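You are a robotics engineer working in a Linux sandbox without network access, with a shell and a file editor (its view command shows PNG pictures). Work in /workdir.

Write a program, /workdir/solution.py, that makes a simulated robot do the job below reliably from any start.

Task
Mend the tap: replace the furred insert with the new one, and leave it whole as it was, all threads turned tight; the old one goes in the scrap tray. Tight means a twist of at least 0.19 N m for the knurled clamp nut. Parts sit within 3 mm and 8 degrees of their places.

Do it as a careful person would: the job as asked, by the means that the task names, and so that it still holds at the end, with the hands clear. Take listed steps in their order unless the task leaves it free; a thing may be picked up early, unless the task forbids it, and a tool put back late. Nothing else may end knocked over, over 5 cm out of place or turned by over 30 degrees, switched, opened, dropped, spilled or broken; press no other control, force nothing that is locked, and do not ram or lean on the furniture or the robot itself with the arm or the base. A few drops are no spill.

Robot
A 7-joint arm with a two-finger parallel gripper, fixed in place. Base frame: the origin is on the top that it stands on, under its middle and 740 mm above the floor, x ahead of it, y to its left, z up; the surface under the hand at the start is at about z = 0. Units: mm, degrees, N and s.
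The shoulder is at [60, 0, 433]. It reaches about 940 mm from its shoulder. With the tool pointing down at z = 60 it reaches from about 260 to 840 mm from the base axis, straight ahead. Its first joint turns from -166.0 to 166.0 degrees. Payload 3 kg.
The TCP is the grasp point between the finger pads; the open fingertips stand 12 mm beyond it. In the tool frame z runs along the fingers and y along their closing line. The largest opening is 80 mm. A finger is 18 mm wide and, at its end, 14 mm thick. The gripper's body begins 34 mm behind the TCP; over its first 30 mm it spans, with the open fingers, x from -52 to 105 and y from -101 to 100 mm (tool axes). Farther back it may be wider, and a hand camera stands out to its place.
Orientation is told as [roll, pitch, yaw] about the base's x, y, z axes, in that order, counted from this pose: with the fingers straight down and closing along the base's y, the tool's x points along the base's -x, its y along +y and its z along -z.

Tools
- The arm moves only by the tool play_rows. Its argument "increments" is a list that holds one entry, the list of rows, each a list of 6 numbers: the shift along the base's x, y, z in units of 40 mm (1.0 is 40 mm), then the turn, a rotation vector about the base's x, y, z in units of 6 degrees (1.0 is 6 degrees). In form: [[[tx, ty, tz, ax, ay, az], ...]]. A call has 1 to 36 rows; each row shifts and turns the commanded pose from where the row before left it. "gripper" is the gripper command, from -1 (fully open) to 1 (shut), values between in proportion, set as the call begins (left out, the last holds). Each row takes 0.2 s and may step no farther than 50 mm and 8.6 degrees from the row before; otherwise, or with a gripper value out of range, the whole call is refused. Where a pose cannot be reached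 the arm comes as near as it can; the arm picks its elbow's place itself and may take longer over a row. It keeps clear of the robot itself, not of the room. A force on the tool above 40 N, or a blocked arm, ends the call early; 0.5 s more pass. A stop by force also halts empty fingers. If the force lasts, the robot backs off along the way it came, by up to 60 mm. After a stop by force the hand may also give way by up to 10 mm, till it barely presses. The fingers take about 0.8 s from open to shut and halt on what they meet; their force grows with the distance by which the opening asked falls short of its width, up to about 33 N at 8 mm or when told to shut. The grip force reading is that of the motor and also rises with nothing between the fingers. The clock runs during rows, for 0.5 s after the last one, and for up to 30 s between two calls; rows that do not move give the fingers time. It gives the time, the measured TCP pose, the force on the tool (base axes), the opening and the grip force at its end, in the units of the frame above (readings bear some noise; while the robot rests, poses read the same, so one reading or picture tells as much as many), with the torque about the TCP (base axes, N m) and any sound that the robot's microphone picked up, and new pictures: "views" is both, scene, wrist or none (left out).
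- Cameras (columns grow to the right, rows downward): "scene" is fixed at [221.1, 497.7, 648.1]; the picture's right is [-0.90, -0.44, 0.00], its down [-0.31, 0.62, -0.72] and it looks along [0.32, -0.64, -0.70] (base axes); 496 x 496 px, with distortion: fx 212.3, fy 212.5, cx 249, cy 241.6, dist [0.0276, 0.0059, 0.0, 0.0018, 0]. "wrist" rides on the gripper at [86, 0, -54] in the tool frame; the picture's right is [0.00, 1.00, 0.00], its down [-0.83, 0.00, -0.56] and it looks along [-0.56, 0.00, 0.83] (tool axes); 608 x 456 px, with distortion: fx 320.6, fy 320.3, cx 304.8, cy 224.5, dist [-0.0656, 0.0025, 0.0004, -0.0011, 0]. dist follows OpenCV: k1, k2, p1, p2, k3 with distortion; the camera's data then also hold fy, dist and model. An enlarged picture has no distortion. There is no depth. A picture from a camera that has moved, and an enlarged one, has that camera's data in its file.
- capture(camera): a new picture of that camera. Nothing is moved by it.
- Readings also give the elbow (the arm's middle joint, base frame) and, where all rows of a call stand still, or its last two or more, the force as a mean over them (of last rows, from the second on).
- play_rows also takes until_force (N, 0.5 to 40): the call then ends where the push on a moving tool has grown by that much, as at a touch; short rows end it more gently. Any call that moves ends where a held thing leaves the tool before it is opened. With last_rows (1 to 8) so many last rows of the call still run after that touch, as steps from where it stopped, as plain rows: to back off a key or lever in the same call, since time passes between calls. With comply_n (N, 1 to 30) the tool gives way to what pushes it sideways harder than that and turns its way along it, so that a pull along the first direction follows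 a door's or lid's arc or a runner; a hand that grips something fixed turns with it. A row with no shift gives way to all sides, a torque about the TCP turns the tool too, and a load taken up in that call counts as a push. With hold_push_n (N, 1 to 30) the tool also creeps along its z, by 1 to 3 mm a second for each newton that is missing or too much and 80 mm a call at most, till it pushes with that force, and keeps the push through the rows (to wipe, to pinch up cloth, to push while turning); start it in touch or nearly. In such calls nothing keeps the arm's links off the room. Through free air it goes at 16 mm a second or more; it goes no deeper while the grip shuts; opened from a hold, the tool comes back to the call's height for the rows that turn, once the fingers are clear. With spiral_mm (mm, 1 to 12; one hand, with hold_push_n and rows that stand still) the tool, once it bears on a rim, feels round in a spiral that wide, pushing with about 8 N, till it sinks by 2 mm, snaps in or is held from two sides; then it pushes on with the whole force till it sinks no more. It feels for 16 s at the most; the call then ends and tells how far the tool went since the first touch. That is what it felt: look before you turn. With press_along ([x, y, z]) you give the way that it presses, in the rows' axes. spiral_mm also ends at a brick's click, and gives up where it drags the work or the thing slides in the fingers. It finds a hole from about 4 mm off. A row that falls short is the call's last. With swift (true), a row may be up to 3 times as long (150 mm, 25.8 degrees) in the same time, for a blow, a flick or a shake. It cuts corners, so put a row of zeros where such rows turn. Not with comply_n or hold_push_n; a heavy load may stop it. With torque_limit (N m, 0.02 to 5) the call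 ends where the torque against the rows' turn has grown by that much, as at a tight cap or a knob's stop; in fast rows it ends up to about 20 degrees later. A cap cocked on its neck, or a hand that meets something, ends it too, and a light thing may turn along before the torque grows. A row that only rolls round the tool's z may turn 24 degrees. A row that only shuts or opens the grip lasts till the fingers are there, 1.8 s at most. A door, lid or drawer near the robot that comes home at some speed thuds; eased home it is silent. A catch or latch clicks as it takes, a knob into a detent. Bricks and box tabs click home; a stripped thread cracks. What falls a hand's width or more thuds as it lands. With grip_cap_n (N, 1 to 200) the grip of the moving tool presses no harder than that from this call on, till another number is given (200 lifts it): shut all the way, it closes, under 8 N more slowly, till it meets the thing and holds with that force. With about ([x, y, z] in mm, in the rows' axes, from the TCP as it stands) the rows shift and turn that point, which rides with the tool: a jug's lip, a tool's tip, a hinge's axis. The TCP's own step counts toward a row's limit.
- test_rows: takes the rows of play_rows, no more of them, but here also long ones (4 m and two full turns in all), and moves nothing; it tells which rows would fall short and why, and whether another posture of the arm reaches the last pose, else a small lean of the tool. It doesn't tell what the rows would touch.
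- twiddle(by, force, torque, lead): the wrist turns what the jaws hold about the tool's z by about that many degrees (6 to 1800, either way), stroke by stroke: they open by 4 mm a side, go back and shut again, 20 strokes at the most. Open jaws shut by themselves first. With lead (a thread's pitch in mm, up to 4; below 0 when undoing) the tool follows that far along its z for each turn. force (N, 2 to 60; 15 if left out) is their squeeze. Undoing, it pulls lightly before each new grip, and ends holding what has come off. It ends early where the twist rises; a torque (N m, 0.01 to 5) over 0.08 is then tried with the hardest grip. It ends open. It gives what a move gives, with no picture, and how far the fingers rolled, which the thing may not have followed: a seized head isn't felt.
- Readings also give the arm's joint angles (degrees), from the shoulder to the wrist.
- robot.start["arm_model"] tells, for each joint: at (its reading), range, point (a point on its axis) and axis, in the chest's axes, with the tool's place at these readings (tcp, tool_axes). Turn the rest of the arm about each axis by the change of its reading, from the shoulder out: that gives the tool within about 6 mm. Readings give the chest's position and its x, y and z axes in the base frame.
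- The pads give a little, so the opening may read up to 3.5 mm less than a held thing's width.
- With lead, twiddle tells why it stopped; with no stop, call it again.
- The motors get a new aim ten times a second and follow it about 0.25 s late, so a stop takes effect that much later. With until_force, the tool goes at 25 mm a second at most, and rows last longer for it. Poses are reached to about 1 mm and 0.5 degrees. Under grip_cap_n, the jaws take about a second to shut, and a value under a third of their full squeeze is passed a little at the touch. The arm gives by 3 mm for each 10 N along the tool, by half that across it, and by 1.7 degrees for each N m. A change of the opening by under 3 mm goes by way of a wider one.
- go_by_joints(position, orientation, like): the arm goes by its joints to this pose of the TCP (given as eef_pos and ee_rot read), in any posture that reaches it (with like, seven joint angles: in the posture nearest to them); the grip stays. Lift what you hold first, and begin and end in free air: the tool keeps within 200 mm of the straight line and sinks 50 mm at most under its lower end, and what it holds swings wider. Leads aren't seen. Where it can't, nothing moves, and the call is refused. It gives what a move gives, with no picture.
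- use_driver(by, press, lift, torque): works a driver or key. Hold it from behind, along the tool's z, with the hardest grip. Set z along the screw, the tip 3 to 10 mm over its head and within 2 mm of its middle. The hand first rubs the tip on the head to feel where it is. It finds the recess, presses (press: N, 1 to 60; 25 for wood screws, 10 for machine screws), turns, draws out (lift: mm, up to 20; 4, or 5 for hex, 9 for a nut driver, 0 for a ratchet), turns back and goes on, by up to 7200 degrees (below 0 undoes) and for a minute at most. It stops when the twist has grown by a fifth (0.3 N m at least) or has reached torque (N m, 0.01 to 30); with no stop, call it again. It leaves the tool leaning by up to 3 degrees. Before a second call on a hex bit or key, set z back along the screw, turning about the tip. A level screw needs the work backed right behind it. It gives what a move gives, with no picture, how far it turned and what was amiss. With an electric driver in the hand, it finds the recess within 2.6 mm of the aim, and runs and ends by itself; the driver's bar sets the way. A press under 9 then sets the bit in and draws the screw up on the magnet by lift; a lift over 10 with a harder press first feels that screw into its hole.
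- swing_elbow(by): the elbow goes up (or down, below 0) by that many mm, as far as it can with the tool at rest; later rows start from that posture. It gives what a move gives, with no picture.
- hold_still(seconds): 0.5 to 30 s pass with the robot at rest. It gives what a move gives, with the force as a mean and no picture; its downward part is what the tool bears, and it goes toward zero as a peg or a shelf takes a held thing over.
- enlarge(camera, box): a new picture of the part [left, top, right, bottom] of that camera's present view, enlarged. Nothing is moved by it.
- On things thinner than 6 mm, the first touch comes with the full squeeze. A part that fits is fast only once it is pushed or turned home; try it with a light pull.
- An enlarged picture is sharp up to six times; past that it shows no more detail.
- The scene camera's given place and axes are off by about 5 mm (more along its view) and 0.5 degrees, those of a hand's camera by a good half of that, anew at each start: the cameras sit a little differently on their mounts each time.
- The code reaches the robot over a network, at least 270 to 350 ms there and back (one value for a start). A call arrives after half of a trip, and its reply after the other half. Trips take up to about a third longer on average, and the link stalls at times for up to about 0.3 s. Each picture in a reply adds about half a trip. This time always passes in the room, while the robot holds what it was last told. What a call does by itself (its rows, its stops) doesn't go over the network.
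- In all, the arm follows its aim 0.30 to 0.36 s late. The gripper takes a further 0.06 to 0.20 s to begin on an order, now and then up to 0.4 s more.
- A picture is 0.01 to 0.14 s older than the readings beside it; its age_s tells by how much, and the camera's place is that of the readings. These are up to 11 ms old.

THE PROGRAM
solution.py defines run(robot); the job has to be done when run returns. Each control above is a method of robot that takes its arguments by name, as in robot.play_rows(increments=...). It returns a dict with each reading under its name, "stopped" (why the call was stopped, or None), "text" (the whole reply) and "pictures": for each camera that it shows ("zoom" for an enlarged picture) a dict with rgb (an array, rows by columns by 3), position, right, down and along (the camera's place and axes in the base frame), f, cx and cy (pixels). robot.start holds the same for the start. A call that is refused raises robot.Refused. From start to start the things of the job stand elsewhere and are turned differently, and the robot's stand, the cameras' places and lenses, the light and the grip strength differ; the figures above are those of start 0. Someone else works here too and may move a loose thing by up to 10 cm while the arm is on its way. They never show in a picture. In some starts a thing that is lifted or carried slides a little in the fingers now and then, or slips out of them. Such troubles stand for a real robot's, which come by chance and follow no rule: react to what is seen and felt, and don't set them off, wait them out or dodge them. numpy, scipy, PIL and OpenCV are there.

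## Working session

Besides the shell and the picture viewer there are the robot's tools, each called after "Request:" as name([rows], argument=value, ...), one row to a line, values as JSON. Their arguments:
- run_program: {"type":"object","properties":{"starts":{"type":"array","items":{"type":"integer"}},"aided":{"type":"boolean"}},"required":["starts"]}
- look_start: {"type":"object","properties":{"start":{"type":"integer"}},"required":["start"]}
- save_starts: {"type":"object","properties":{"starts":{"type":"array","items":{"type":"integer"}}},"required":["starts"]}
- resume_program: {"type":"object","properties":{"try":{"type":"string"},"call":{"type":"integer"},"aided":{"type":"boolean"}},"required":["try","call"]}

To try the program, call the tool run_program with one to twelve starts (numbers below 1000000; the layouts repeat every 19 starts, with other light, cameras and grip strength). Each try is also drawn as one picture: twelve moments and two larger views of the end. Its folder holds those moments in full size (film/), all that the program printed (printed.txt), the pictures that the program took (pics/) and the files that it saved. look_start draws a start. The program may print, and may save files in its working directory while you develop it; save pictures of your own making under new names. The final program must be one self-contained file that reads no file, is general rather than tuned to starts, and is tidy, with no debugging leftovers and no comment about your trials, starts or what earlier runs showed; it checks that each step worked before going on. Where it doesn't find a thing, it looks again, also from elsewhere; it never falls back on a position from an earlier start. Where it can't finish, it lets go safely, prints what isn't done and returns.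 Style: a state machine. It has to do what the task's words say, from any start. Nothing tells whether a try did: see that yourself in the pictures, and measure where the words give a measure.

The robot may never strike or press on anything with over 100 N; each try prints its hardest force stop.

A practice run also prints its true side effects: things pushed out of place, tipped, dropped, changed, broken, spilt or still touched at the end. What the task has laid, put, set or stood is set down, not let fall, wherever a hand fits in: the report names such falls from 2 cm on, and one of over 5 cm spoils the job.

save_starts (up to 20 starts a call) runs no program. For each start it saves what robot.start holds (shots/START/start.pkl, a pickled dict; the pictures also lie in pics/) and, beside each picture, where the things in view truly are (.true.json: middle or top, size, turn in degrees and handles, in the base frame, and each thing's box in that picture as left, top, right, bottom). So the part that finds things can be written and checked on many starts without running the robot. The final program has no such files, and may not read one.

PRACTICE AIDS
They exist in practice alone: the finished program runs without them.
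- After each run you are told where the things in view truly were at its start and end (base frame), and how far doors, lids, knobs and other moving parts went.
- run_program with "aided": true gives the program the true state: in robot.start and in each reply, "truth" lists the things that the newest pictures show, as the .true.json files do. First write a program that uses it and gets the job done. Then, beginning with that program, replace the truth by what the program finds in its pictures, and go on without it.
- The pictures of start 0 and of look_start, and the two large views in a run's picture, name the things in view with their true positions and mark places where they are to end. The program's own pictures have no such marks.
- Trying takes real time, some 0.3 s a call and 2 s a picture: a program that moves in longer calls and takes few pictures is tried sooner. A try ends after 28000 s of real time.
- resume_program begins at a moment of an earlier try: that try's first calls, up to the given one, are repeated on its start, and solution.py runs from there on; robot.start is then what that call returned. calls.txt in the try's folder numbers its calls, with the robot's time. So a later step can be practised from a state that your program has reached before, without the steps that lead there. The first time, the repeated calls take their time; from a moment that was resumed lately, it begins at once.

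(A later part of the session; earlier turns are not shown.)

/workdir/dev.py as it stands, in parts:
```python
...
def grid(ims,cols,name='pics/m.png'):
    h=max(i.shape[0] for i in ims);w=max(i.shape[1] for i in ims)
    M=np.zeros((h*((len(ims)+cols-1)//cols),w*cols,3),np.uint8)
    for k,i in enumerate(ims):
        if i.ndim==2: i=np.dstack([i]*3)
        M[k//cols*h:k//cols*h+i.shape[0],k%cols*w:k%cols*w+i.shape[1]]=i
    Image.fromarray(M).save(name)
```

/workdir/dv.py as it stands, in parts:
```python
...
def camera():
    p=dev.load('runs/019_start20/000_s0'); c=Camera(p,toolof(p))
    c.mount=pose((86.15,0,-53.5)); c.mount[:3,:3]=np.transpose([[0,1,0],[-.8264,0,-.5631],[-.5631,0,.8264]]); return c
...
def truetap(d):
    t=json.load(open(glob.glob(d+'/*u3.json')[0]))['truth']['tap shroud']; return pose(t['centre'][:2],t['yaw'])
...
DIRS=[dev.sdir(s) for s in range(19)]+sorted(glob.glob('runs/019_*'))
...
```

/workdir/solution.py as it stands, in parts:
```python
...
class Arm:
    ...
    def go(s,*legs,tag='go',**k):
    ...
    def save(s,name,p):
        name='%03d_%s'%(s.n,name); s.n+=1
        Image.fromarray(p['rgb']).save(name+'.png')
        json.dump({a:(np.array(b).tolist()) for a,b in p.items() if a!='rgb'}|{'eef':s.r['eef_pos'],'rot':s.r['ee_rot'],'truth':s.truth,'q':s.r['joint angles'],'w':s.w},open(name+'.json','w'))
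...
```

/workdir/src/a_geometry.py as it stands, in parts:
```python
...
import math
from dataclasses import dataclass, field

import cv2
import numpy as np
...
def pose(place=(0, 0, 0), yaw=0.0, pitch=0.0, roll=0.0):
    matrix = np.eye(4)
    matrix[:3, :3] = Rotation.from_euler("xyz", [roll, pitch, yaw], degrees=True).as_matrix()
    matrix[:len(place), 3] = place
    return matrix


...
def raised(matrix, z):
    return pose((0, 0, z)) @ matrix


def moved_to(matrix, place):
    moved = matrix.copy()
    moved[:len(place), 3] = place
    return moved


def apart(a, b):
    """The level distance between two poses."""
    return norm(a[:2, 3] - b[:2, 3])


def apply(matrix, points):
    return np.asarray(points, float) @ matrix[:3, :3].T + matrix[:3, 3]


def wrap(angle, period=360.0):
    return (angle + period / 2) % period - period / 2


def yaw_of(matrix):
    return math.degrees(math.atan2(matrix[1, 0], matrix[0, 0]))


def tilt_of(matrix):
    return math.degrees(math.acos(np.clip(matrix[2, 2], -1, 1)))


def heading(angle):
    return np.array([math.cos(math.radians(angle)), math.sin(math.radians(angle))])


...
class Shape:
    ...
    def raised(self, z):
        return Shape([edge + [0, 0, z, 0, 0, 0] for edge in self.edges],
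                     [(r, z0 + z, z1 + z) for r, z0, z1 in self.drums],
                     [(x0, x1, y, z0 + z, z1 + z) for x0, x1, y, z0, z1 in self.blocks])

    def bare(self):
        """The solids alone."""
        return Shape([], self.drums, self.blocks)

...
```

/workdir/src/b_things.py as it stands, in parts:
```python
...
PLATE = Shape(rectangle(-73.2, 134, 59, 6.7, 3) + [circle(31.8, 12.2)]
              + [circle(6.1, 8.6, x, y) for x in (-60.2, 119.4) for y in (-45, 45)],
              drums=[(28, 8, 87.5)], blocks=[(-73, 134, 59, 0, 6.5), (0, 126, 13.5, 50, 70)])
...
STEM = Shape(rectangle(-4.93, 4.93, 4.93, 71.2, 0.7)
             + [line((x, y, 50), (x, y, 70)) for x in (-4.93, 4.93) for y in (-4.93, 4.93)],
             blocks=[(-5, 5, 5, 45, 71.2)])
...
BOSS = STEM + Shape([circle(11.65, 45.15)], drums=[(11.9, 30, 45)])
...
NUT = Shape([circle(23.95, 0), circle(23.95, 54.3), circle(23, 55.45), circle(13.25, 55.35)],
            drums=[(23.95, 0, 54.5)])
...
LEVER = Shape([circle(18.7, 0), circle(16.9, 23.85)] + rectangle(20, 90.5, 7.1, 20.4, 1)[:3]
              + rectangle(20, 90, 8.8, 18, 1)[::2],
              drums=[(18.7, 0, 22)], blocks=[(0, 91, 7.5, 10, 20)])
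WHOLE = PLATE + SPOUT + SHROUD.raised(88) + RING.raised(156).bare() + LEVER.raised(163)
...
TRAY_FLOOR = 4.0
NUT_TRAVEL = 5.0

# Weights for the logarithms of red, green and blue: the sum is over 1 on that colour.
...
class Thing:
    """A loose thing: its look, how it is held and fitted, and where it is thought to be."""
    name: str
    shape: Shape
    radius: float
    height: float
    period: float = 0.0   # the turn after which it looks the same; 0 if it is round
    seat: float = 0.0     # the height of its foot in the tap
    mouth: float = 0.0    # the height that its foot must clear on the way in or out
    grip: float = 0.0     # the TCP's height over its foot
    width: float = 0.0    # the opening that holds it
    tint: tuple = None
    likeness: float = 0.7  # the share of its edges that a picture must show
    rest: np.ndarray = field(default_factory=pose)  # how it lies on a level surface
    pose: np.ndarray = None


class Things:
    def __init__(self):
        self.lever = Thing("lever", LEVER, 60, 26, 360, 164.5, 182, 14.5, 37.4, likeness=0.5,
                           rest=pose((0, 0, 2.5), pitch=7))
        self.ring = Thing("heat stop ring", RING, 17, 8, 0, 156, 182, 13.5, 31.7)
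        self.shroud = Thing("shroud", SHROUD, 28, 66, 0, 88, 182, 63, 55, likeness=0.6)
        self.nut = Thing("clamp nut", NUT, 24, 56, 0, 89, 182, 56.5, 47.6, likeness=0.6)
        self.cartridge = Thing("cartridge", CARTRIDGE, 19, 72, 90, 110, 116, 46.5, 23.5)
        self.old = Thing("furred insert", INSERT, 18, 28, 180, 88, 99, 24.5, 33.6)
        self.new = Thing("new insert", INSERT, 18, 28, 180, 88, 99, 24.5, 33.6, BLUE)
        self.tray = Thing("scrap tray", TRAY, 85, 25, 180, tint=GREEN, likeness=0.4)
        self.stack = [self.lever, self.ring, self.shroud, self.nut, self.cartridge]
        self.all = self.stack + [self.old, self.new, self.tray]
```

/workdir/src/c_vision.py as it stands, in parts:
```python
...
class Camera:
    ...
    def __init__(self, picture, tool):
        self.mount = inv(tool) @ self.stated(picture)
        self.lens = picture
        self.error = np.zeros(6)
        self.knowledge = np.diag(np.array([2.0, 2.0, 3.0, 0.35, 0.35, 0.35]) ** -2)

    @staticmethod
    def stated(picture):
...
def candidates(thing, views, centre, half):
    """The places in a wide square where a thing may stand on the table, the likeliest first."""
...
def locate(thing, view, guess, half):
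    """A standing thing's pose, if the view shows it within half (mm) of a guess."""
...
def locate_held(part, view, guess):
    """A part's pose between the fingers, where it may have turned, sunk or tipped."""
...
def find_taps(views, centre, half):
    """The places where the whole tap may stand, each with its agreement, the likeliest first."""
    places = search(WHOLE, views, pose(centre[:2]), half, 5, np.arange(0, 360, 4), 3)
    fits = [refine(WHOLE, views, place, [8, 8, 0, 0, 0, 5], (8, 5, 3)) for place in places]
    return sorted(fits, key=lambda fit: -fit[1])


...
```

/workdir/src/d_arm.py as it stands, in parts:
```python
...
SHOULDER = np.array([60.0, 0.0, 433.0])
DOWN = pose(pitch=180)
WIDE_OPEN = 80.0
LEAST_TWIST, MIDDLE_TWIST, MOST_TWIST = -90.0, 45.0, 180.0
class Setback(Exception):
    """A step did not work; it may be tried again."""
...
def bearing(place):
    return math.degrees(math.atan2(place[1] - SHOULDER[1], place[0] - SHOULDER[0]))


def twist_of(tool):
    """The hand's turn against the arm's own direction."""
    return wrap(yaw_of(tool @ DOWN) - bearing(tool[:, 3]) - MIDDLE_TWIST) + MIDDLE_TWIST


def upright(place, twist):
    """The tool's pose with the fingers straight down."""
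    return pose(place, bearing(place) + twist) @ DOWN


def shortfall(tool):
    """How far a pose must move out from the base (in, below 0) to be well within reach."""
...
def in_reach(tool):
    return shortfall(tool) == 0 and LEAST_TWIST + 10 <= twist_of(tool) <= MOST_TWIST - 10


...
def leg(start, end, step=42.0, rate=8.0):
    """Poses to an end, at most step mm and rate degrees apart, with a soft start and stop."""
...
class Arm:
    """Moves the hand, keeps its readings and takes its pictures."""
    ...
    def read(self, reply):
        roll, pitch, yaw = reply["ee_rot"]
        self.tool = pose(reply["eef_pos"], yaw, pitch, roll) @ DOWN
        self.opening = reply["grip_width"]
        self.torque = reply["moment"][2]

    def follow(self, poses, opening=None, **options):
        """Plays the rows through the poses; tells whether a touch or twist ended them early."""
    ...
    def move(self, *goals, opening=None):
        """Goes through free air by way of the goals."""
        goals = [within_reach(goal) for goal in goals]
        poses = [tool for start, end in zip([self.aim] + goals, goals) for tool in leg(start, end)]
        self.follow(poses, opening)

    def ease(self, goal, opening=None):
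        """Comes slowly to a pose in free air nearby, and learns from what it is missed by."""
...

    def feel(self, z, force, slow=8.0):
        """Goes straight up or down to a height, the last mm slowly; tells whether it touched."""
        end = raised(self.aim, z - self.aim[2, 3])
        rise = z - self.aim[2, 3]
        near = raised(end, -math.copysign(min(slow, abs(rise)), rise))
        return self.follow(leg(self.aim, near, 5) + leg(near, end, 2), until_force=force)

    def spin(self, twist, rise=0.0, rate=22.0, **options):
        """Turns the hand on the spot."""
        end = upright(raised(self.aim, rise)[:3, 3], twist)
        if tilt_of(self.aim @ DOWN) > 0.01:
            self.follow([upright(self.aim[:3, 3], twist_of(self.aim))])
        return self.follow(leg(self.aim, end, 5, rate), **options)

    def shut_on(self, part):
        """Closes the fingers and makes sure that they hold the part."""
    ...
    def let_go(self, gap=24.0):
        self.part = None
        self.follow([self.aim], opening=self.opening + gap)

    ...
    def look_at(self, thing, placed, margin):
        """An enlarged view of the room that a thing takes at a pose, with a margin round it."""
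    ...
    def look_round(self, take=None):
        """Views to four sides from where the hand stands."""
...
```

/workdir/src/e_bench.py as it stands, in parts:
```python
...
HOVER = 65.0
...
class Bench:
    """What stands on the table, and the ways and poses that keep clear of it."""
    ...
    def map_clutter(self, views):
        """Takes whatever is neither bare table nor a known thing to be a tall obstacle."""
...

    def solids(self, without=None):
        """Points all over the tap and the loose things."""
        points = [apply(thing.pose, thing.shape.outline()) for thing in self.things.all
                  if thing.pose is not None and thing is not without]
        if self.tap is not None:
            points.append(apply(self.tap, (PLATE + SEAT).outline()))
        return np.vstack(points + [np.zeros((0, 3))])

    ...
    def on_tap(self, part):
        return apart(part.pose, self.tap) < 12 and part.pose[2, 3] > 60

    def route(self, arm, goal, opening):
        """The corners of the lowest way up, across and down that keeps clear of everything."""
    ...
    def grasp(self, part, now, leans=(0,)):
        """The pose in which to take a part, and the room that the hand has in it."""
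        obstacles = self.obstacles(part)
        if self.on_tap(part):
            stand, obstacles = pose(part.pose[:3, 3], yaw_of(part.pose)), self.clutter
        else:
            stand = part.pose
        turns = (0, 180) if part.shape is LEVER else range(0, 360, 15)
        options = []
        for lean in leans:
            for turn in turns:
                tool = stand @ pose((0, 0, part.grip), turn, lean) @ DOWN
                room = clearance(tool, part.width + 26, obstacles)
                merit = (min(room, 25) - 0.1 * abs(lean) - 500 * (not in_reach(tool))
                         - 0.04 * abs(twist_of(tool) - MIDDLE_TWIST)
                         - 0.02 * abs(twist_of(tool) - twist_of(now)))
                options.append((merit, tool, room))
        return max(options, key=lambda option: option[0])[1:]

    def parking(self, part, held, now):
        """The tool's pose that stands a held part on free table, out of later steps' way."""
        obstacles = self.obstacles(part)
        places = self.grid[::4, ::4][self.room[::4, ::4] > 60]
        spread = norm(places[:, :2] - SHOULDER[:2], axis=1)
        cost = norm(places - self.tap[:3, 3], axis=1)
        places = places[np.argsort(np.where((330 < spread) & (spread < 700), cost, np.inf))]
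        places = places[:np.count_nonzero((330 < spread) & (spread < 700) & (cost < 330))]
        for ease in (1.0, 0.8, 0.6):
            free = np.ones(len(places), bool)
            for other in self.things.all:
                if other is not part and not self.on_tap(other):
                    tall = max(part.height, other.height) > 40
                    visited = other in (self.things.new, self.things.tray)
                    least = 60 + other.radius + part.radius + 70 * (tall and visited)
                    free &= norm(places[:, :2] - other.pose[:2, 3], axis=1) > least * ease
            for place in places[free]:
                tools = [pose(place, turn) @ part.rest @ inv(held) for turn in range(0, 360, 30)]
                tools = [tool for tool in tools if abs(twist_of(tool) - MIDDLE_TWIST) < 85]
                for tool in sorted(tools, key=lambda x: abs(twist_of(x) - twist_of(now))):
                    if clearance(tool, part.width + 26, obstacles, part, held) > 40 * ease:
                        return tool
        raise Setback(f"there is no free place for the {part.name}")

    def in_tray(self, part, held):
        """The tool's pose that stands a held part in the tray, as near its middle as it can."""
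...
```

```bash
cd /workdir; python3 - <<'E'
p='src/b_things.py'; s=open(p).read()
s=s.replace("NUT_TRAVEL = 5.0\n","")
s=s.replace('''    seat: float = 0.0     # the height of its foot in the tap
''','''    seat: float = 0.0     # the height of its foot as it sits loose in the tap
''')
s=s.replace('''    pose: np.ndarray = None
''','''    sag: np.ndarray = field(default_factory=pose)   # from its seat to its place in the whole tap
    pose: np.ndarray = None

    def fitted(self, tap):
        return raised(tap, self.seat) @ self.sag
''')
s=s.replace("rest=pose((0, 0, 2.5), pitch=7))","rest=pose((0, 0, 2.5), pitch=7), sag=pose(pitch=3))")
s=s.replace('''NUT, 24, 56, 0, 89, 182, 56.5, 47.6, likeness=0.6)''','''NUT, 24, 56, 0, 94, 182, 56.5, 47.6, likeness=0.6,
                         sag=pose((0, 0, -5)))''')
open(p,'w').write(s)
p='src/c_vision.py'; s=open(p).read()
s=s.replace('''        self.lens = picture
''','''        self.lens = picture
        self.forget()

    def forget(self):
''')
open(p,'w').write(s)
p='src/d_arm.py'; s=open(p).read()
s=s.replace('''    def feel(self, z, force, slow=8.0):
        """Goes straight up or down to a height, the last mm slowly; tells whether it touched."""
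        end = raised(self.aim, z - self.aim[2, 3])
        rise = z - self.aim[2, 3]
        near = raised(end, -math.copysign(min(slow, abs(rise)), rise))
        return self.follow(leg(self.aim, near, 5) + leg(near, end, 2), until_force=force)
''','''    def feel(self, z, force, step=5.0, slow=0.0):
        """Goes straight up or down to a height, the last mm slowly; tells whether it touched."""
        end = raised(self.aim, z - self.aim[2, 3])
        if slow and self.aim[2, 3] > z + slow:
            poses = leg(self.aim, raised(end, slow), step) + leg(raised(end, slow), end, 2)
        else:
            poses = leg(self.aim, end, 2 if slow else step)
        return self.follow(poses, until_force=force)
''')
s=s.replace('''        end = upright(raised(self.aim, rise)[:3, 3], twist)
        if tilt_of(self.aim @ DOWN) > 0.01:
            self.follow([upright(self.aim[:3, 3], twist_of(self.aim))])
        return self.follow(leg(self.aim, end, 5, rate), **options)
''','''        start = upright(self.aim[:3, 3], twist_of(self.aim))
        end = upright(self.aim[:3, 3] + [0, 0, rise], twist)
        return self.follow([start] + leg(start, end, 5, rate), **options)
''')
open(p,'w').write(s)
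p='src/e_bench.py'; s=open(p).read()
s=s.replace('''stand, obstacles = pose(part.pose[:3, 3], yaw_of(part.pose)), self.clutter''','''stand = pose((*part.pose[:2, 3], part.seat), yaw_of(part.pose))
            obstacles = self.clutter''')
s=s.replace('''        turns = (0, 180) if part.shape is LEVER else range(0, 360, 15)
''','''        turns = range(0, 360, 15)
        if part.shape is LEVER:
            turns = [min((0, 180), key=lambda turn: abs(
                twist_of(self.tap @ pose(yaw=turn) @ DOWN) - MIDDLE_TWIST))]
''')
s=s.replace('''    def parking(self''','''    def fitting(self, part, held, target, twist):
        """The tool's pose that puts a held part at a pose in the tap, nearest to a twist."""
        step = max(part.period, 180) if part.period else 5
        tools = [target @ pose(yaw=turn) @ inv(held) for turn in range(0, 360, int(step))]
        return min(tools, key=lambda tool: abs(twist_of(tool) - twist) + 500 * (not in_reach(tool)))

    def parking(self''')
open(p,'w').write(s)
E
cat > src/f_job.py <<'E'


# ---------------------------------------------------------------- the job

STROKE = (-70.0, 170.0)   # the hand's twist at the two ends of a stroke on the nut
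TIGHT = 0.28
FIT_TURNS = (0, 0, 4, -4, 90, 90, 8, -8)
MOST_TRIES = len(FIT_TURNS)


class Job:
    """A state machine: each state is a method that gives the next one, or None at the end.

    Each step takes one part (look, grasp, lift), delivers it (park, scrap or fit) and checks it.
    """

    def __init__(self, robot):
        self.refusal = robot.Refused
        self.arm = Arm(robot)
        self.things = things = Things()
        self.bench = Bench(things)
        self.steps = ([(part, self.park) for part in things.stack] + [(things.old, self.scrap)]
                      + [(part, self.fit) for part in [things.new] + things.stack[::-1]])
        self.views = []
        self.guide = None        # where the thing stands that the next part must slip over
        self.nut_is_on = True
        self.tries = self.misfits = 0

    @property
    def part(self):
        return self.steps[0][0]

    @property
    def deliver(self):
        return self.steps[0][1]

    def run(self):
        state = self.survey
        while state:
            try:
                state = state()
            except (Setback, self.refusal) as trouble:
                print(f"Setback: {trouble}")
                self.tries += 1
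                if state == self.give_up:
                    return
                if self.tries >= MOST_TRIES:
                    state = self.give_up
                else:
                    state = self.after_slip if isinstance(trouble, Slipped) else self.back_off

    # ------------------------------------------------------------ moves that states share

    def travel(self, goal, opening=None):
        width = self.arm.opening if opening is None else opening
        self.arm.move(*self.bench.route(self.arm, goal, width), opening=opening)

    def confirm(self, part, guess):
        """Looks closely whether a part stands near a guess, and notes its pose."""
        part.pose = guess
        tool, _ = self.bench.grasp(part, self.arm.aim)
        self.travel(raised(tool, HOVER), WIDE_OPEN)
        found = locate(part, self.arm.look_at(part, guess, 14), guess, 14)
        if found is not None:
            part.pose = found
        return found is not None

    def sightings(self, thing):
        """Places where a thing may stand, as seen from above its last place and round the tap."""
        tap = self.bench.tap[:2, 3]
        away = thing.pose[:2, 3] - tap
        vantages = [tap + away * min(1, 280 / (norm(away) + 1))]
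        vantages += [tap + 140 * heading(turn) for turn in (0, 120, 240)]
        for vantage in vantages:
            self.travel(upright((*vantage, 350), twist_of(self.arm.aim)))
            places = candidates(thing, self.arm.look_round(), vantage, 330)
            yield from [place for place in places if self.bench.is_open(place)][:3]

    def set_down(self, tool):
        """Lowers the held part until the surface bears it, and lets go."""
        arm, part, z = self.arm, self.part, tool[2, 3]
        if not arm.feel(z - 10, 4, slow=18) or abs(arm.tool[2, 3] - z) > 8:
            self.bench.avoid(part.pose)
            raise Setback(f"the {part.name} did not come to rest where it should")
        arm.let_go(12 if part is self.things.old else 24)

    def grip_nut(self, twist):
        """Winds the open hand back round the nut and grips it."""
        arm, nut = self.arm, self.things.nut
        nut.pose = raised(self.bench.tap, nut.seat)
        arm.spin(twist)
        arm.ease(upright(apply(nut.pose, (0, 0, nut.grip + 0.7)), twist))
        arm.shut_on(nut)

    # ------------------------------------------------------------ states

    def survey(self):
        """Finds the tap, the tray, the new insert and the free table."""
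        arm, things, bench = self.arm, self.things, self.bench
        vantage = arm.aim[:2, 3]
        if self.tries:
            vantage = SHOULDER[:2] + 400 * heading(bearing(vantage) * 0.5 + 30 * (-1) ** self.tries)
        arm.move(raised(arm.aim, 450 - arm.aim[2, 3]), upright((*vantage, 450), twist_of(arm.aim)))
        self.views += arm.look_round()
        guesses = [guess for guess, _ in find_taps(self.views, vantage, 560)]
        for guess in guesses:
            above = upright((*guess[:2, 3], 430), twist_of(arm.aim))
            if shortfall(above):
                continue
            arm.move(above)
            views = arm.look_round()
            arm.camera.forget()
            tap, agreement = self.fit_plate(views, find_taps(views, guess[:2, 3], 60)[0][0])
            arm.camera.forget()
            if agreement > 0.5:
                break
        else:
            raise Setback("the tap was not found")
        self.views += views
        arm.move(upright((*tap[:2, 3], 260), twist_of(arm.aim)))
        near = arm.look_round()
        tap, _ = self.fit_plate(self.views + near, tap)
        for thing in (things.tray, things.new):
            places = candidates(thing, self.views + near, tap[:2, 3], 480)
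            if not places:
                raise Setback(f"the {thing.name} was not found")
            thing.pose = places[0]
        for part in things.stack + [things.old]:
            part.pose = part.fitted(tap)
        bench.tap = tap
        bench.map_clutter(self.views)
        self.tries = 0
        return self.look

    @staticmethod
    def fit_plate(views, guess):
        return refine(PLATE + WHOLE.bare(), views, guess, [20, 20, 0, 0, 0, 10],
                      (8, 5, 3, 2, 1.2), calibrate=True)

    def look(self):
        """Makes sure of the place of the step's part."""
        if self.part is self.things.nut and self.nut_is_on:
            return self.find_axis
        return self.grasp if self.confirm(self.part, self.part.pose) else self.search

    def search(self):
        """Looks for a part that is not where it was thought to be."""
        part, last = self.part, self.part.pose
        if apart(last, self.bench.tap) < 40:
            if self.confirm(part, raised(self.bench.tap, part.seat)):
                return self.grasp
        part.pose = last
        for guess in self.sightings(part):
            if self.confirm(part, guess):
                return self.grasp
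        part.pose = last
        self.tries += 3
        raise Setback(f"the {part.name} was not found")

    def grasp(self):
        arm, part = self.arm, self.part
        tool, room = self.bench.grasp(part, arm.aim)
        if room < 8:
            tool, room = self.bench.grasp(part, arm.aim, (0, -15, 15, -22, 22, -28, 28))
        self.travel(raised(tool, 42), part.width + 26)
        arm.ease(raised(tool, 27))
        arm.feel(tool[2, 3], 10, step=4)
        if abs(arm.tool[2, 3] - tool[2, 3]) > 3:
            raise Setback(f"the hand met something on its way to the {part.name}")
        arm.shut_on(part)
        return self.lift

    def find_axis(self):
        """Measures the tap's axis and the camera's error closely, on the nut."""
        arm, nut = self.arm, self.things.nut
        self.travel(upright(apply(self.bench.tap, (0, 0, 215)), twist_of(arm.aim)), WIDE_OPEN)
        nut.pose = nut.fitted(self.bench.tap)
        views = arm.look_round(lambda: arm.look_at(nut, nut.pose, 8))
        arm.camera.knowledge = 0.3 * arm.camera.knowledge
        placed, agreement = refine(NUT + BOSS.raised(21).bare(), views, nut.pose,
                                   [2, 2, 0, 0, 0, 0], (3, 2, 1.2, 0.8, 0.6), calibrate=True)
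        if agreement > nut.likeness:
            self.bench.tap = moved_to(self.bench.tap, placed[:2, 3])
        elif not self.tries:
            raise Setback("the clamp nut was not seen on the tap")
        arm.ease(upright(apply(self.bench.tap, (0, 0, 180)), twist_of(arm.aim)), nut.width + 18)
        if arm.feel(nut.seat + nut.grip + 2, 10):
            raise Setback("the hand met something on its way to the clamp nut")
        return self.tighten if self.deliver == self.fit else self.unscrew

    def unscrew(self):
        """Turns the nut stroke by stroke until a light pull finds it free."""
        arm = self.arm
        for stroke in range(9):
            self.grip_nut(STROKE[0])
            arm.spin(STROKE[1], rise=1.2)
            if stroke >= 4 and not arm.feel(arm.aim[2, 3] + 12, 10, step=2):
                self.nut_is_on = False
                return self.lift
            arm.let_go(15)
        raise Setback("the clamp nut did not come off")

    def lift(self):
        """Draws the held part out of the tap, or raises it off the table."""
        arm, part = self.arm, self.part
        rise = 25
        if self.bench.on_tap(part):
            rise = part.mouth + 10 - part.pose[2, 3]
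        if arm.feel(arm.aim[2, 3] + rise, 15):
            raise Setback(f"the {part.name} is caught")
        return self.deliver if tilt_of(arm.held @ DOWN) < 10 else self.regrasp

    def park(self):
        tool = self.bench.parking(self.part, self.arm.held, self.arm.aim)
        self.travel(raised(tool, 70))
        self.set_down(tool)
        self.part.pose = pose(self.part.pose[:2, 3], yaw_of(self.part.pose)) @ self.part.rest
        return self.check

    def regrasp(self):
        """Stands a part that is held aslant on free table, to take it again."""
        self.park()
        self.arm.move(raised(self.arm.aim, HOVER))
        self.tries += 1
        return self.look if self.tries < MOST_TRIES else self.give_up

    def scrap(self):
        """Makes sure of the tray's place and stands the furred insert in it."""
        arm, tray = self.arm, self.things.tray
        for guess in chain([tray.pose], self.sightings(tray)):
            tray.pose = guess
            self.travel(raised(self.bench.in_tray(self.part, arm.held), HOVER))
            found = locate(tray, arm.look(), guess, 20)
            if found is not None:
                break
        else:
            raise Setback("the scrap tray was not found")
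        tray.pose = found
        tool = self.bench.in_tray(self.part, arm.held)
        self.travel(raised(tool, 45))
        arm.ease(raised(tool, 32))
        self.set_down(tool)
        self.part.pose = pose((*self.part.pose[:2, 3], TRAY_FLOOR), yaw_of(self.part.pose))
        return self.check

    def fit(self):
        """Sees how the part sits in the fingers, lines it up and pushes it home."""
        arm, part, bench = self.arm, self.part, self.bench
        turn = FIT_TURNS[self.misfits] * bool(part.period)
        turn = turn if turn != 90 or part is self.things.cartridge else 0
        place = bench.tap[:2, 3] if self.guide is None or self.misfits % 2 else self.guide
        target = pose((*place, part.seat), yaw_of(bench.tap) + turn)
        twist = (twist_of(arm.aim) + MIDDLE_TWIST) / 2
        twist = STROKE[1] if part is self.things.nut else twist
        lead = part.mouth - part.seat
        self.travel(raised(bench.fitting(part, arm.held, target, twist), lead + 16))
        seen = locate_held(part, arm.look_at(part, part.pose, 6), part.pose)
        if seen is not None:
            arm.held = inv(arm.tool) @ seen
        if tilt_of(arm.held @ DOWN) > 10:
            return self.regrasp
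        tool = bench.fitting(part, arm.held, target, twist)
        arm.ease(raised(tool, lead + 4))
        if not self.push_home(tool[2, 3]):
            self.misfits += 1
            raise Setback(f"the {part.name} did not go home")
        if apart(arm.tool, tool) > 1.2:
            arm.follow([moved_to(arm.aim, tool[:2, 3])] * 2)
        part.pose = pose((*place, part.seat), yaw_of(part.pose)) @ part.sag
        if part is self.things.nut:
            return self.tighten
        arm.let_go()
        return self.check

    def push_home(self, z):
        """Pushes lightly, then a little harder, then feeling round; tells whether it is home."""
        arm = self.arm
        for force, spiral in ((5, False), (10, False), (5, True)):
            if spiral:
                arm.follow([arm.aim] * 10, hold_push_n=6, spiral_mm=3)
            touched = arm.feel(z - 7, force, step=3)
            if touched and abs(arm.tool[2, 3] - z) < 2.5:
                return True
        return False

    def tighten(self):
        """Turns the nut on stroke by stroke until the wrist feels it tight."""
        arm, nut = self.arm, self.things.nut
        self.nut_is_on = True
        in_one_go = arm.part is nut
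        for stroke in range(9):
            if arm.part is None:
                self.grip_nut(STROKE[1])
            rate = 22 if in_one_go and stroke < 3 else 10
            if arm.spin(STROKE[0], rise=-1.2, rate=rate, torque_limit=TIGHT):
                for _ in range(6):
                    if abs(arm.torque) >= TIGHT:
                        arm.let_go()
                        nut.pose = nut.fitted(self.bench.tap)
                        return self.check
                    arm.spin(twist_of(arm.aim) - 1.5)
            arm.let_go(15)
        raise Setback("the clamp nut did not get tight")

    def check(self):
        """Backs away and makes sure that the part stays where it belongs."""
        arm, part, things = self.arm, self.part, self.things
        arm.move(raised(arm.aim, HOVER))
        found = locate(part, arm.look_at(part, part.pose, 10), part.pose, 10)
        if found is None:
            raise Setback(f"the {part.name} is not seen where it was put")
        part.pose = found
        if self.deliver == self.fit:
            askew = abs(wrap(yaw_of(found) - yaw_of(self.bench.tap))) * (part is things.lever)
            if apart(found, self.bench.tap) > 2.5 or askew > 3:
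                raise Setback(f"the {part.name} sits askew")
            self.guide = found[:2, 3] if part is things.new else None
            if part in (things.shroud, things.ring):
                view = arm.look_at(things.cartridge, things.cartridge.pose, 4)
                stem, _ = refine(STEM, [view], things.cartridge.pose, [1.5, 1.5, 0, 0, 0, 3])
                self.guide = stem[:2, 3]
        self.steps.pop(0)
        self.tries = self.misfits = 0
        return self.look if self.steps else self.finish

    def back_off(self):
        """After a setback: comes clear and takes the step up again."""
        arm = self.arm
        if self.bench.tap is None:
            return self.survey
        if arm.part is self.things.nut and self.nut_is_on:
            arm.let_go()
        if arm.part:
            return self.lift
        arm.feel(arm.aim[2, 3] + 50, 15)
        return self.look

    def after_slip(self):
        """Lowers whatever the fingers still pinch, opens them and looks for the part."""
        arm, part = self.arm, self.part
        arm.part = None
        arm.follow([arm.aim] * 3)
        if arm.opening > 3:
            arm.feel(max(arm.aim[2, 3] - 150, 14), 4, step=3)
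        arm.follow([arm.aim], opening=part.width + 26)
        arm.feel(arm.aim[2, 3] + 50, 15)
        return self.search

    def finish(self):
        self.arm.move(raised(self.arm.aim, 340 - self.arm.aim[2, 3]))

    def give_up(self):
        """Tells what is not done, stands down what is held and comes clear."""
        verbs = {self.park: "take off", self.scrap: "scrap", self.fit: "fit"}
        print("Not done:", "; ".join(f"{verbs[how]} the {part.name}" for part, how in self.steps))
        if self.arm.part:
            try:
                self.lift()
                self.park()
            except Setback:
                self.arm.feel(10, 5, step=3)
                self.arm.let_go()
        return self.finish


def run(robot):
    Job(robot).run()
E
python3 - <<'E'
p='/workdir/src/a_geometry.py'; s=open(p).read()
s=s.replace("from dataclasses import dataclass, field\n","from dataclasses import dataclass, field\nfrom itertools import chain\n"); open(p,'w').write(s)
p='/workdir/src/e_bench.py'; s=open(p).read()
s=s.replace('''    def solids(self''','''    def is_open(self, placed):
        """Whether a place lies on the open table."""
        gaps = norm(self.grid[..., :2] - placed[:2, 3], axis=2)
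        return gaps.min() < self.CELL and self.room.flat[gaps.argmin()] > 15

    def avoid(self, placed):
        """Keeps later parking away from a place."""
        self.room = np.minimum(self.room, norm(self.grid[..., :2] - placed[:2, 3], axis=2))

    def solids(self''')
open(p,'w').write(s)
E
cat > src/z_dev.py <<'E'


# ================================================================ development appendix
import json as _json, time as _time, traceback as _tb
from PIL import Image as _Image
_LOG = open('log.txt', 'w')
def _log(*a): print(*a, file=_LOG, flush=True)
np.set_printoptions(precision=2, suppress=True, linewidth=200)
_S = dict(n=0, calls=0, job=None, state='', truth={}, r=None)
_NAMES = {'lever':'tap lever','heat stop ring':'heat stop ring','shroud':'tap shroud','clamp nut':'knurled clamp nut','cartridge':'tap cartridge','furred insert':'furred insert','new insert':'new insert','scrap tray':'scrap tray'}
def _p(m): return 'None' if m is None else '(%.1f %.1f %.1f y%.1f t%.1f)' % (*m[:3, 3], yaw_of(m), tilt_of(m))
def _true(th):
    t = _S['truth'].get(_NAMES[th.name])
    return '' if not t else 'TRUE %s y%s t%s' % (t.get('centre', t.get('top')), t['yaw'], t.get('tilt'))
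class _Spy:
    def __init__(s, robot): s.robot = robot; s.start = robot.start; s.Refused = robot.Refused; _S['r'] = robot.start
    def _note(s, r):
        _S['calls'] += 1
        _S['truth'].update({t['name']: t for t in (r.get('truth') or [])})
        for k, p in (r.get('pictures') or {}).items():
            job = _S['job']
            name = '%03d_%s_%s%s' % (_S['n'], _S['state'], job.part.name.split()[-1 if 'insert' not in job.part.name else 0] if job.steps else '', 'z' if k == 'zoom' else ''); _S['n'] += 1
            _Image.fromarray(p['rgb']).save(name + '.png', compress_level=1)
            _json.dump({a: np.array(b).tolist() for a, b in p.items() if a != 'rgb'} | {'eef': _S['r']['eef_pos'], 'rot': _S['r']['ee_rot'], 'truth': _S['truth'], 'w': _S['r']['grip_width'], 'err': job.arm.camera.error.tolist()}, open(name + '.json', 'w'))
            _log(_S['calls'], '   pic', name)
        return r
    def capture(s, **k): return s._note(s.robot.capture(**k))
    def enlarge(s, **k): return s._note(s.robot.enlarge(**k))
    def play_rows(s, **k):
        rows = np.array(k['increments'][0]); goal = _S['job'].arm.aim[:3, 3] + rows[:, :3].sum(0) * 40
        r = s._note(s.robot.play_rows(**k)); _S['r'] = r
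        extra = [l[:150] for l in r['text'].split('\n') if not l.startswith(('joints allow', 'mean force', 'stopped in')) and l.split(':')[0] not in ('time','eef_pos','ee_rot','contact_force','moment','grip_width','finger_force','joint angles','elbow','chest position','chest axes')]
        _log(_S['calls'], ' n%d' % len(rows), {a[:7]: round(b, 2) for a, b in k.items() if a != 'increments'} or '', 't', r['time'], 'p', r['eef_pos'], 'e', np.round(np.array(r['eef_pos']) - goal, 1), 'r', r['ee_rot'], 'F', r['contact_force'], 'Mz', r['moment'][2], 'w', r['grip_width'], 'j7', r['joint angles'][6], 'STOP ' + r['stopped'][:50] if r['stopped'] else '', extra or '')
        return r
def _wrap_state(name):
    f = getattr(Job, name)
    def g(self):
        _S['state'] = name; t = _time.process_time()
        _log('==', name, self.part.name if self.steps else '', 'tries', self.tries)
        try: return f(self)
        except Exception as e: _log('!!', type(e).__name__, e); raise
        finally:
            if name in ('survey', 'find_axis'): _log('   tap', _p(self.bench.tap), 'tray', _p(self.things.tray.pose), 'new', _p(self.things.new.pose), 'cam', self.arm.camera.error, _true(self.things.shroud), 'cpu %.1f' % (_time.process_time() - t))
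    setattr(Job, name, g)
for _n in 'survey look search grasp find_axis unscrew lift park regrasp scrap fit tighten check back_off after_slip finish give_up'.split(): _wrap_state(_n)
_refine = refine
def refine(*a, **k):
    out = _refine(*a, **k); _S.setdefault('ag', []).append(round(float(out[1]), 2)); return out
def _wrap_fn(name):
    f = globals()[name]
    def g(thing, view, guess, *a):
        _S['ag'] = []; out = f(thing, view, guess, *a)
        _log('   ', name, thing.name, 'guess', _p(guess), '->', _p(out), _S['ag'], _true(thing)); return out
    globals()[name] = g
_wrap_fn('locate'); _wrap_fn('locate_held')
_grasp = Bench.grasp
def _g(self, part, now, leans=(0,)):
    tool, room = _grasp(self, part, now, leans); _log('    grasp pose', _p(tool @ DOWN), 'twist %.0f room %.0f' % (twist_of(tool), room)); return tool, room
Bench.grasp = _g
def run(robot):
    job = _S['job'] = Job(_Spy(robot))
    try: job.run()
    except Exception: _log(_tb.format_exc()); print(_tb.format_exc()[-600:])
    print('end', _S['r']['time'], 'calls', _S['calls'], 'left', len(job.steps))
E
cat > build.sh <<'E'
#!/bin/bash
# build.sh [dev|final]
cat src/[a-y]_*.py > mend.py
[ "$1" = dev ] && cat mend.py src/z_dev.py > solution.py
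[ "$1" = final ] && cp mend.py solution.py
python3 -c "import mend"
E
./build.sh; cat > /tmp/t6.py <<'E'
import sys; sys.path.insert(0,'/workdir')
from dv import *
for d in DIRS[int(sys.argv[1]):int(sys.argv[2])]:
    t0=time.time()
    c=camera(); T=truetap(d); S=views(c,d,'s?'); A=views(c,d,'t?'); U=views(c,d,'u?')
    tr_=U[-1].picture['truth']
    g=find_taps(S,S[0].tool[:2,3],560); t1=time.time()
    tap,a=Job.fit_plate(A,find_taps(A,g[0][0][:2,3],60)[0][0]); c.forget()
    tap,b=Job.fit_plate(S+A+U,tap); t2=time.time()
    th=Things(); out=''
    for x,n in((th.tray,'scrap tray'),(th.new,'new insert')):
        pl=candidates(x,S+A+U,tap[:2,3],480)
        x.pose=pl[0]; t=tr_[n]
        out+=f" {len(pl)} {x.pose[:2,3]-t.get('centre',t.get('top'))[:2]} {wrap(yaw_of(x.pose)-t['yaw'],180):.0f}"
    print(d[5:],[round(float(x[1]),2) for x in g],round(apart(g[0][0],T)),'%.2f %.2f'%(a,b),tap[:2,3]-T[:2,3],'%.2f'%wrap(yaw_of(tap)-yaw_of(T)),out,'%.1f %.1f %.1f'%(t1-t0,t2-t1,time.time()-t2),flush=True)
    for p in th.stack+[th.old]: p.pose=p.fitted(tap)
    be=Bench(th); be.tap=tap; be.map_clutter(S+A)
    pickle.dump(be,open('/tmp/bench_%s.pkl'%d.split('start')[1],'wb'))
E
(python3 /tmp/t6.py 0 16 > /tmp/o1 2>&1 & python3 /tmp/t6.py 16 31 > /tmp/o2 2>&1; wait); cat /tmp/o1 /tmp/o2
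```

```text
017_start0 [0.38, 0.23, 0.11] 7 0.54 0.72 [ 0.1  -0.02] -0.07  2 [1.46 0.71] -0 1 [ 0.34 -0.32] 59 6.0 1.7 13.1
017_start1 [0.38, 0.19, 0.11] 6 0.75 0.66 [-0.33  0.37] -0.25  1 [ 1.11 -0.41] -0 1 [-0.53 -0.96] -18 3.1 1.7 9.6
017_start2 [0.52, 0.14, 0.12] 3 0.78 0.72 [-0.24  0.19] -0.23  1 [0.   1.69] -0 1 [-0.31  0.93] -69 3.0 1.6 10.2
Traceback (most recent call last):
  File "/tmp/t6.py", line 13, in <module>
    x.pose=pl[0]; t=tr_[n]
           ~~^^^
IndexError: list index out of range
018_start16 [0.43, 0.15, 0.13] 6 0.55 0.75 [ 0.02 -0.15] -0.13  1 [-3.02  0.66] -0 1 [0.22 0.16] -22 5.1 1.7 12.7
018_start17 [0.44, 0.19, 0.12] 2 0.72 0.72 [-0.63  0.35] -0.12  1 [ 0.76 -1.01] 0 1 [-0.86  0.21] -58 3.3 1.6 10.6
018_start18 [0.49, 0.25, 0.1] 4 0.78 0.73 [-0.12  0.44] -0.36  1 [-0.54  2.56] -0 1 [-0.7   1.43] -28 3.0 1.8 9.0
019_start20 [0.41, 0.15, 0.13] 4 0.50 0.49 [-3.22  0.95] 0.24  1 [-1.   -0.91] 2 1 [-1.37  3.08] -18 3.1 1.8 10.3
019_start21 [0.46, 0.22, 0.13] 3 0.81 0.73 [0.01 0.23] -0.11  1 [0.14 1.37] -0 1 [-0.44  0.66] -69 3.0 1.7 10.8
019_start22 [0.45, 0.25, 0.23] 4 0.77 0.78 [0.98 0.14] -0.06  1 [1.85 0.95] -0 1 [1.89 0.73] -62 2.9 1.6 9.5
019_start23 [0.37, 0.14, 0.09] 5 0.77 0.73 [-0.16  0.15] -0.26  1 [-0.11  0.98] -1 1 [1.21 0.71] -56 3.7 1.8 10.5
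019_start24 [0.41, 0.17, 0.15] 3 0.61 0.57 [-2.14 -0.23] -0.06  1 [-3.99 -2.44] -1 1 [-0.77  1.3 ] -70 3.0 1.6 10.2
019_start25 [0.48, 0.14, 0.14] 6 0.80 0.71 [0.46 0.47] -0.11  1 [ 3.78 -2.1 ] -0 1 [0.83 0.67] -51 3.0 1.6 9.1
019_start26 [0.52, 0.27, 0.09] 2 0.77 0.73 [-0.01 -0.41] -0.09  1 [-0.5  -0.92] -0 1 [-0.1  -0.99] -58 2.9 1.7 9.1
019_start27 [0.34, 0.16, 0.14] 3 0.54 0.50 [ 1.64 -2.27] 0.07  1 [0.69 3.  ] -0 1 [-3.    2.24] 46 2.9 1.7 8.8
019_start28 [0.49, 0.25, 0.13] 3 0.59 0.76 [ 0.66 -0.71] 0.03  1 [ 1.23 -0.74] -0 1 [ 0.4 -0.2] 27 2.9 1.7 8.5
019_start29 [0.51, 0.22, 0.13] 1 0.77 0.70 [-0.    0.51] -0.16  1 [2.36 4.66] -0 1 [0.5  0.39] 48 2.8 1.7 8.8
019_start30 [0.61, 0.3, 0.29] 3 0.73 0.76 [-1.12  0.9 ] -0.03  1 [0.09 1.07] -0 1 [-0.17  0.8 ] 33 2.8 1.6 8.6
019_start31 [0.46, 0.23, 0.21] 2 0.73 0.74 [-0.46 -0.26] -0.16  1 [-1.39 -1.94] 0 1 [-0.56 -0.65] -79 3.2 1.7 9.3
```

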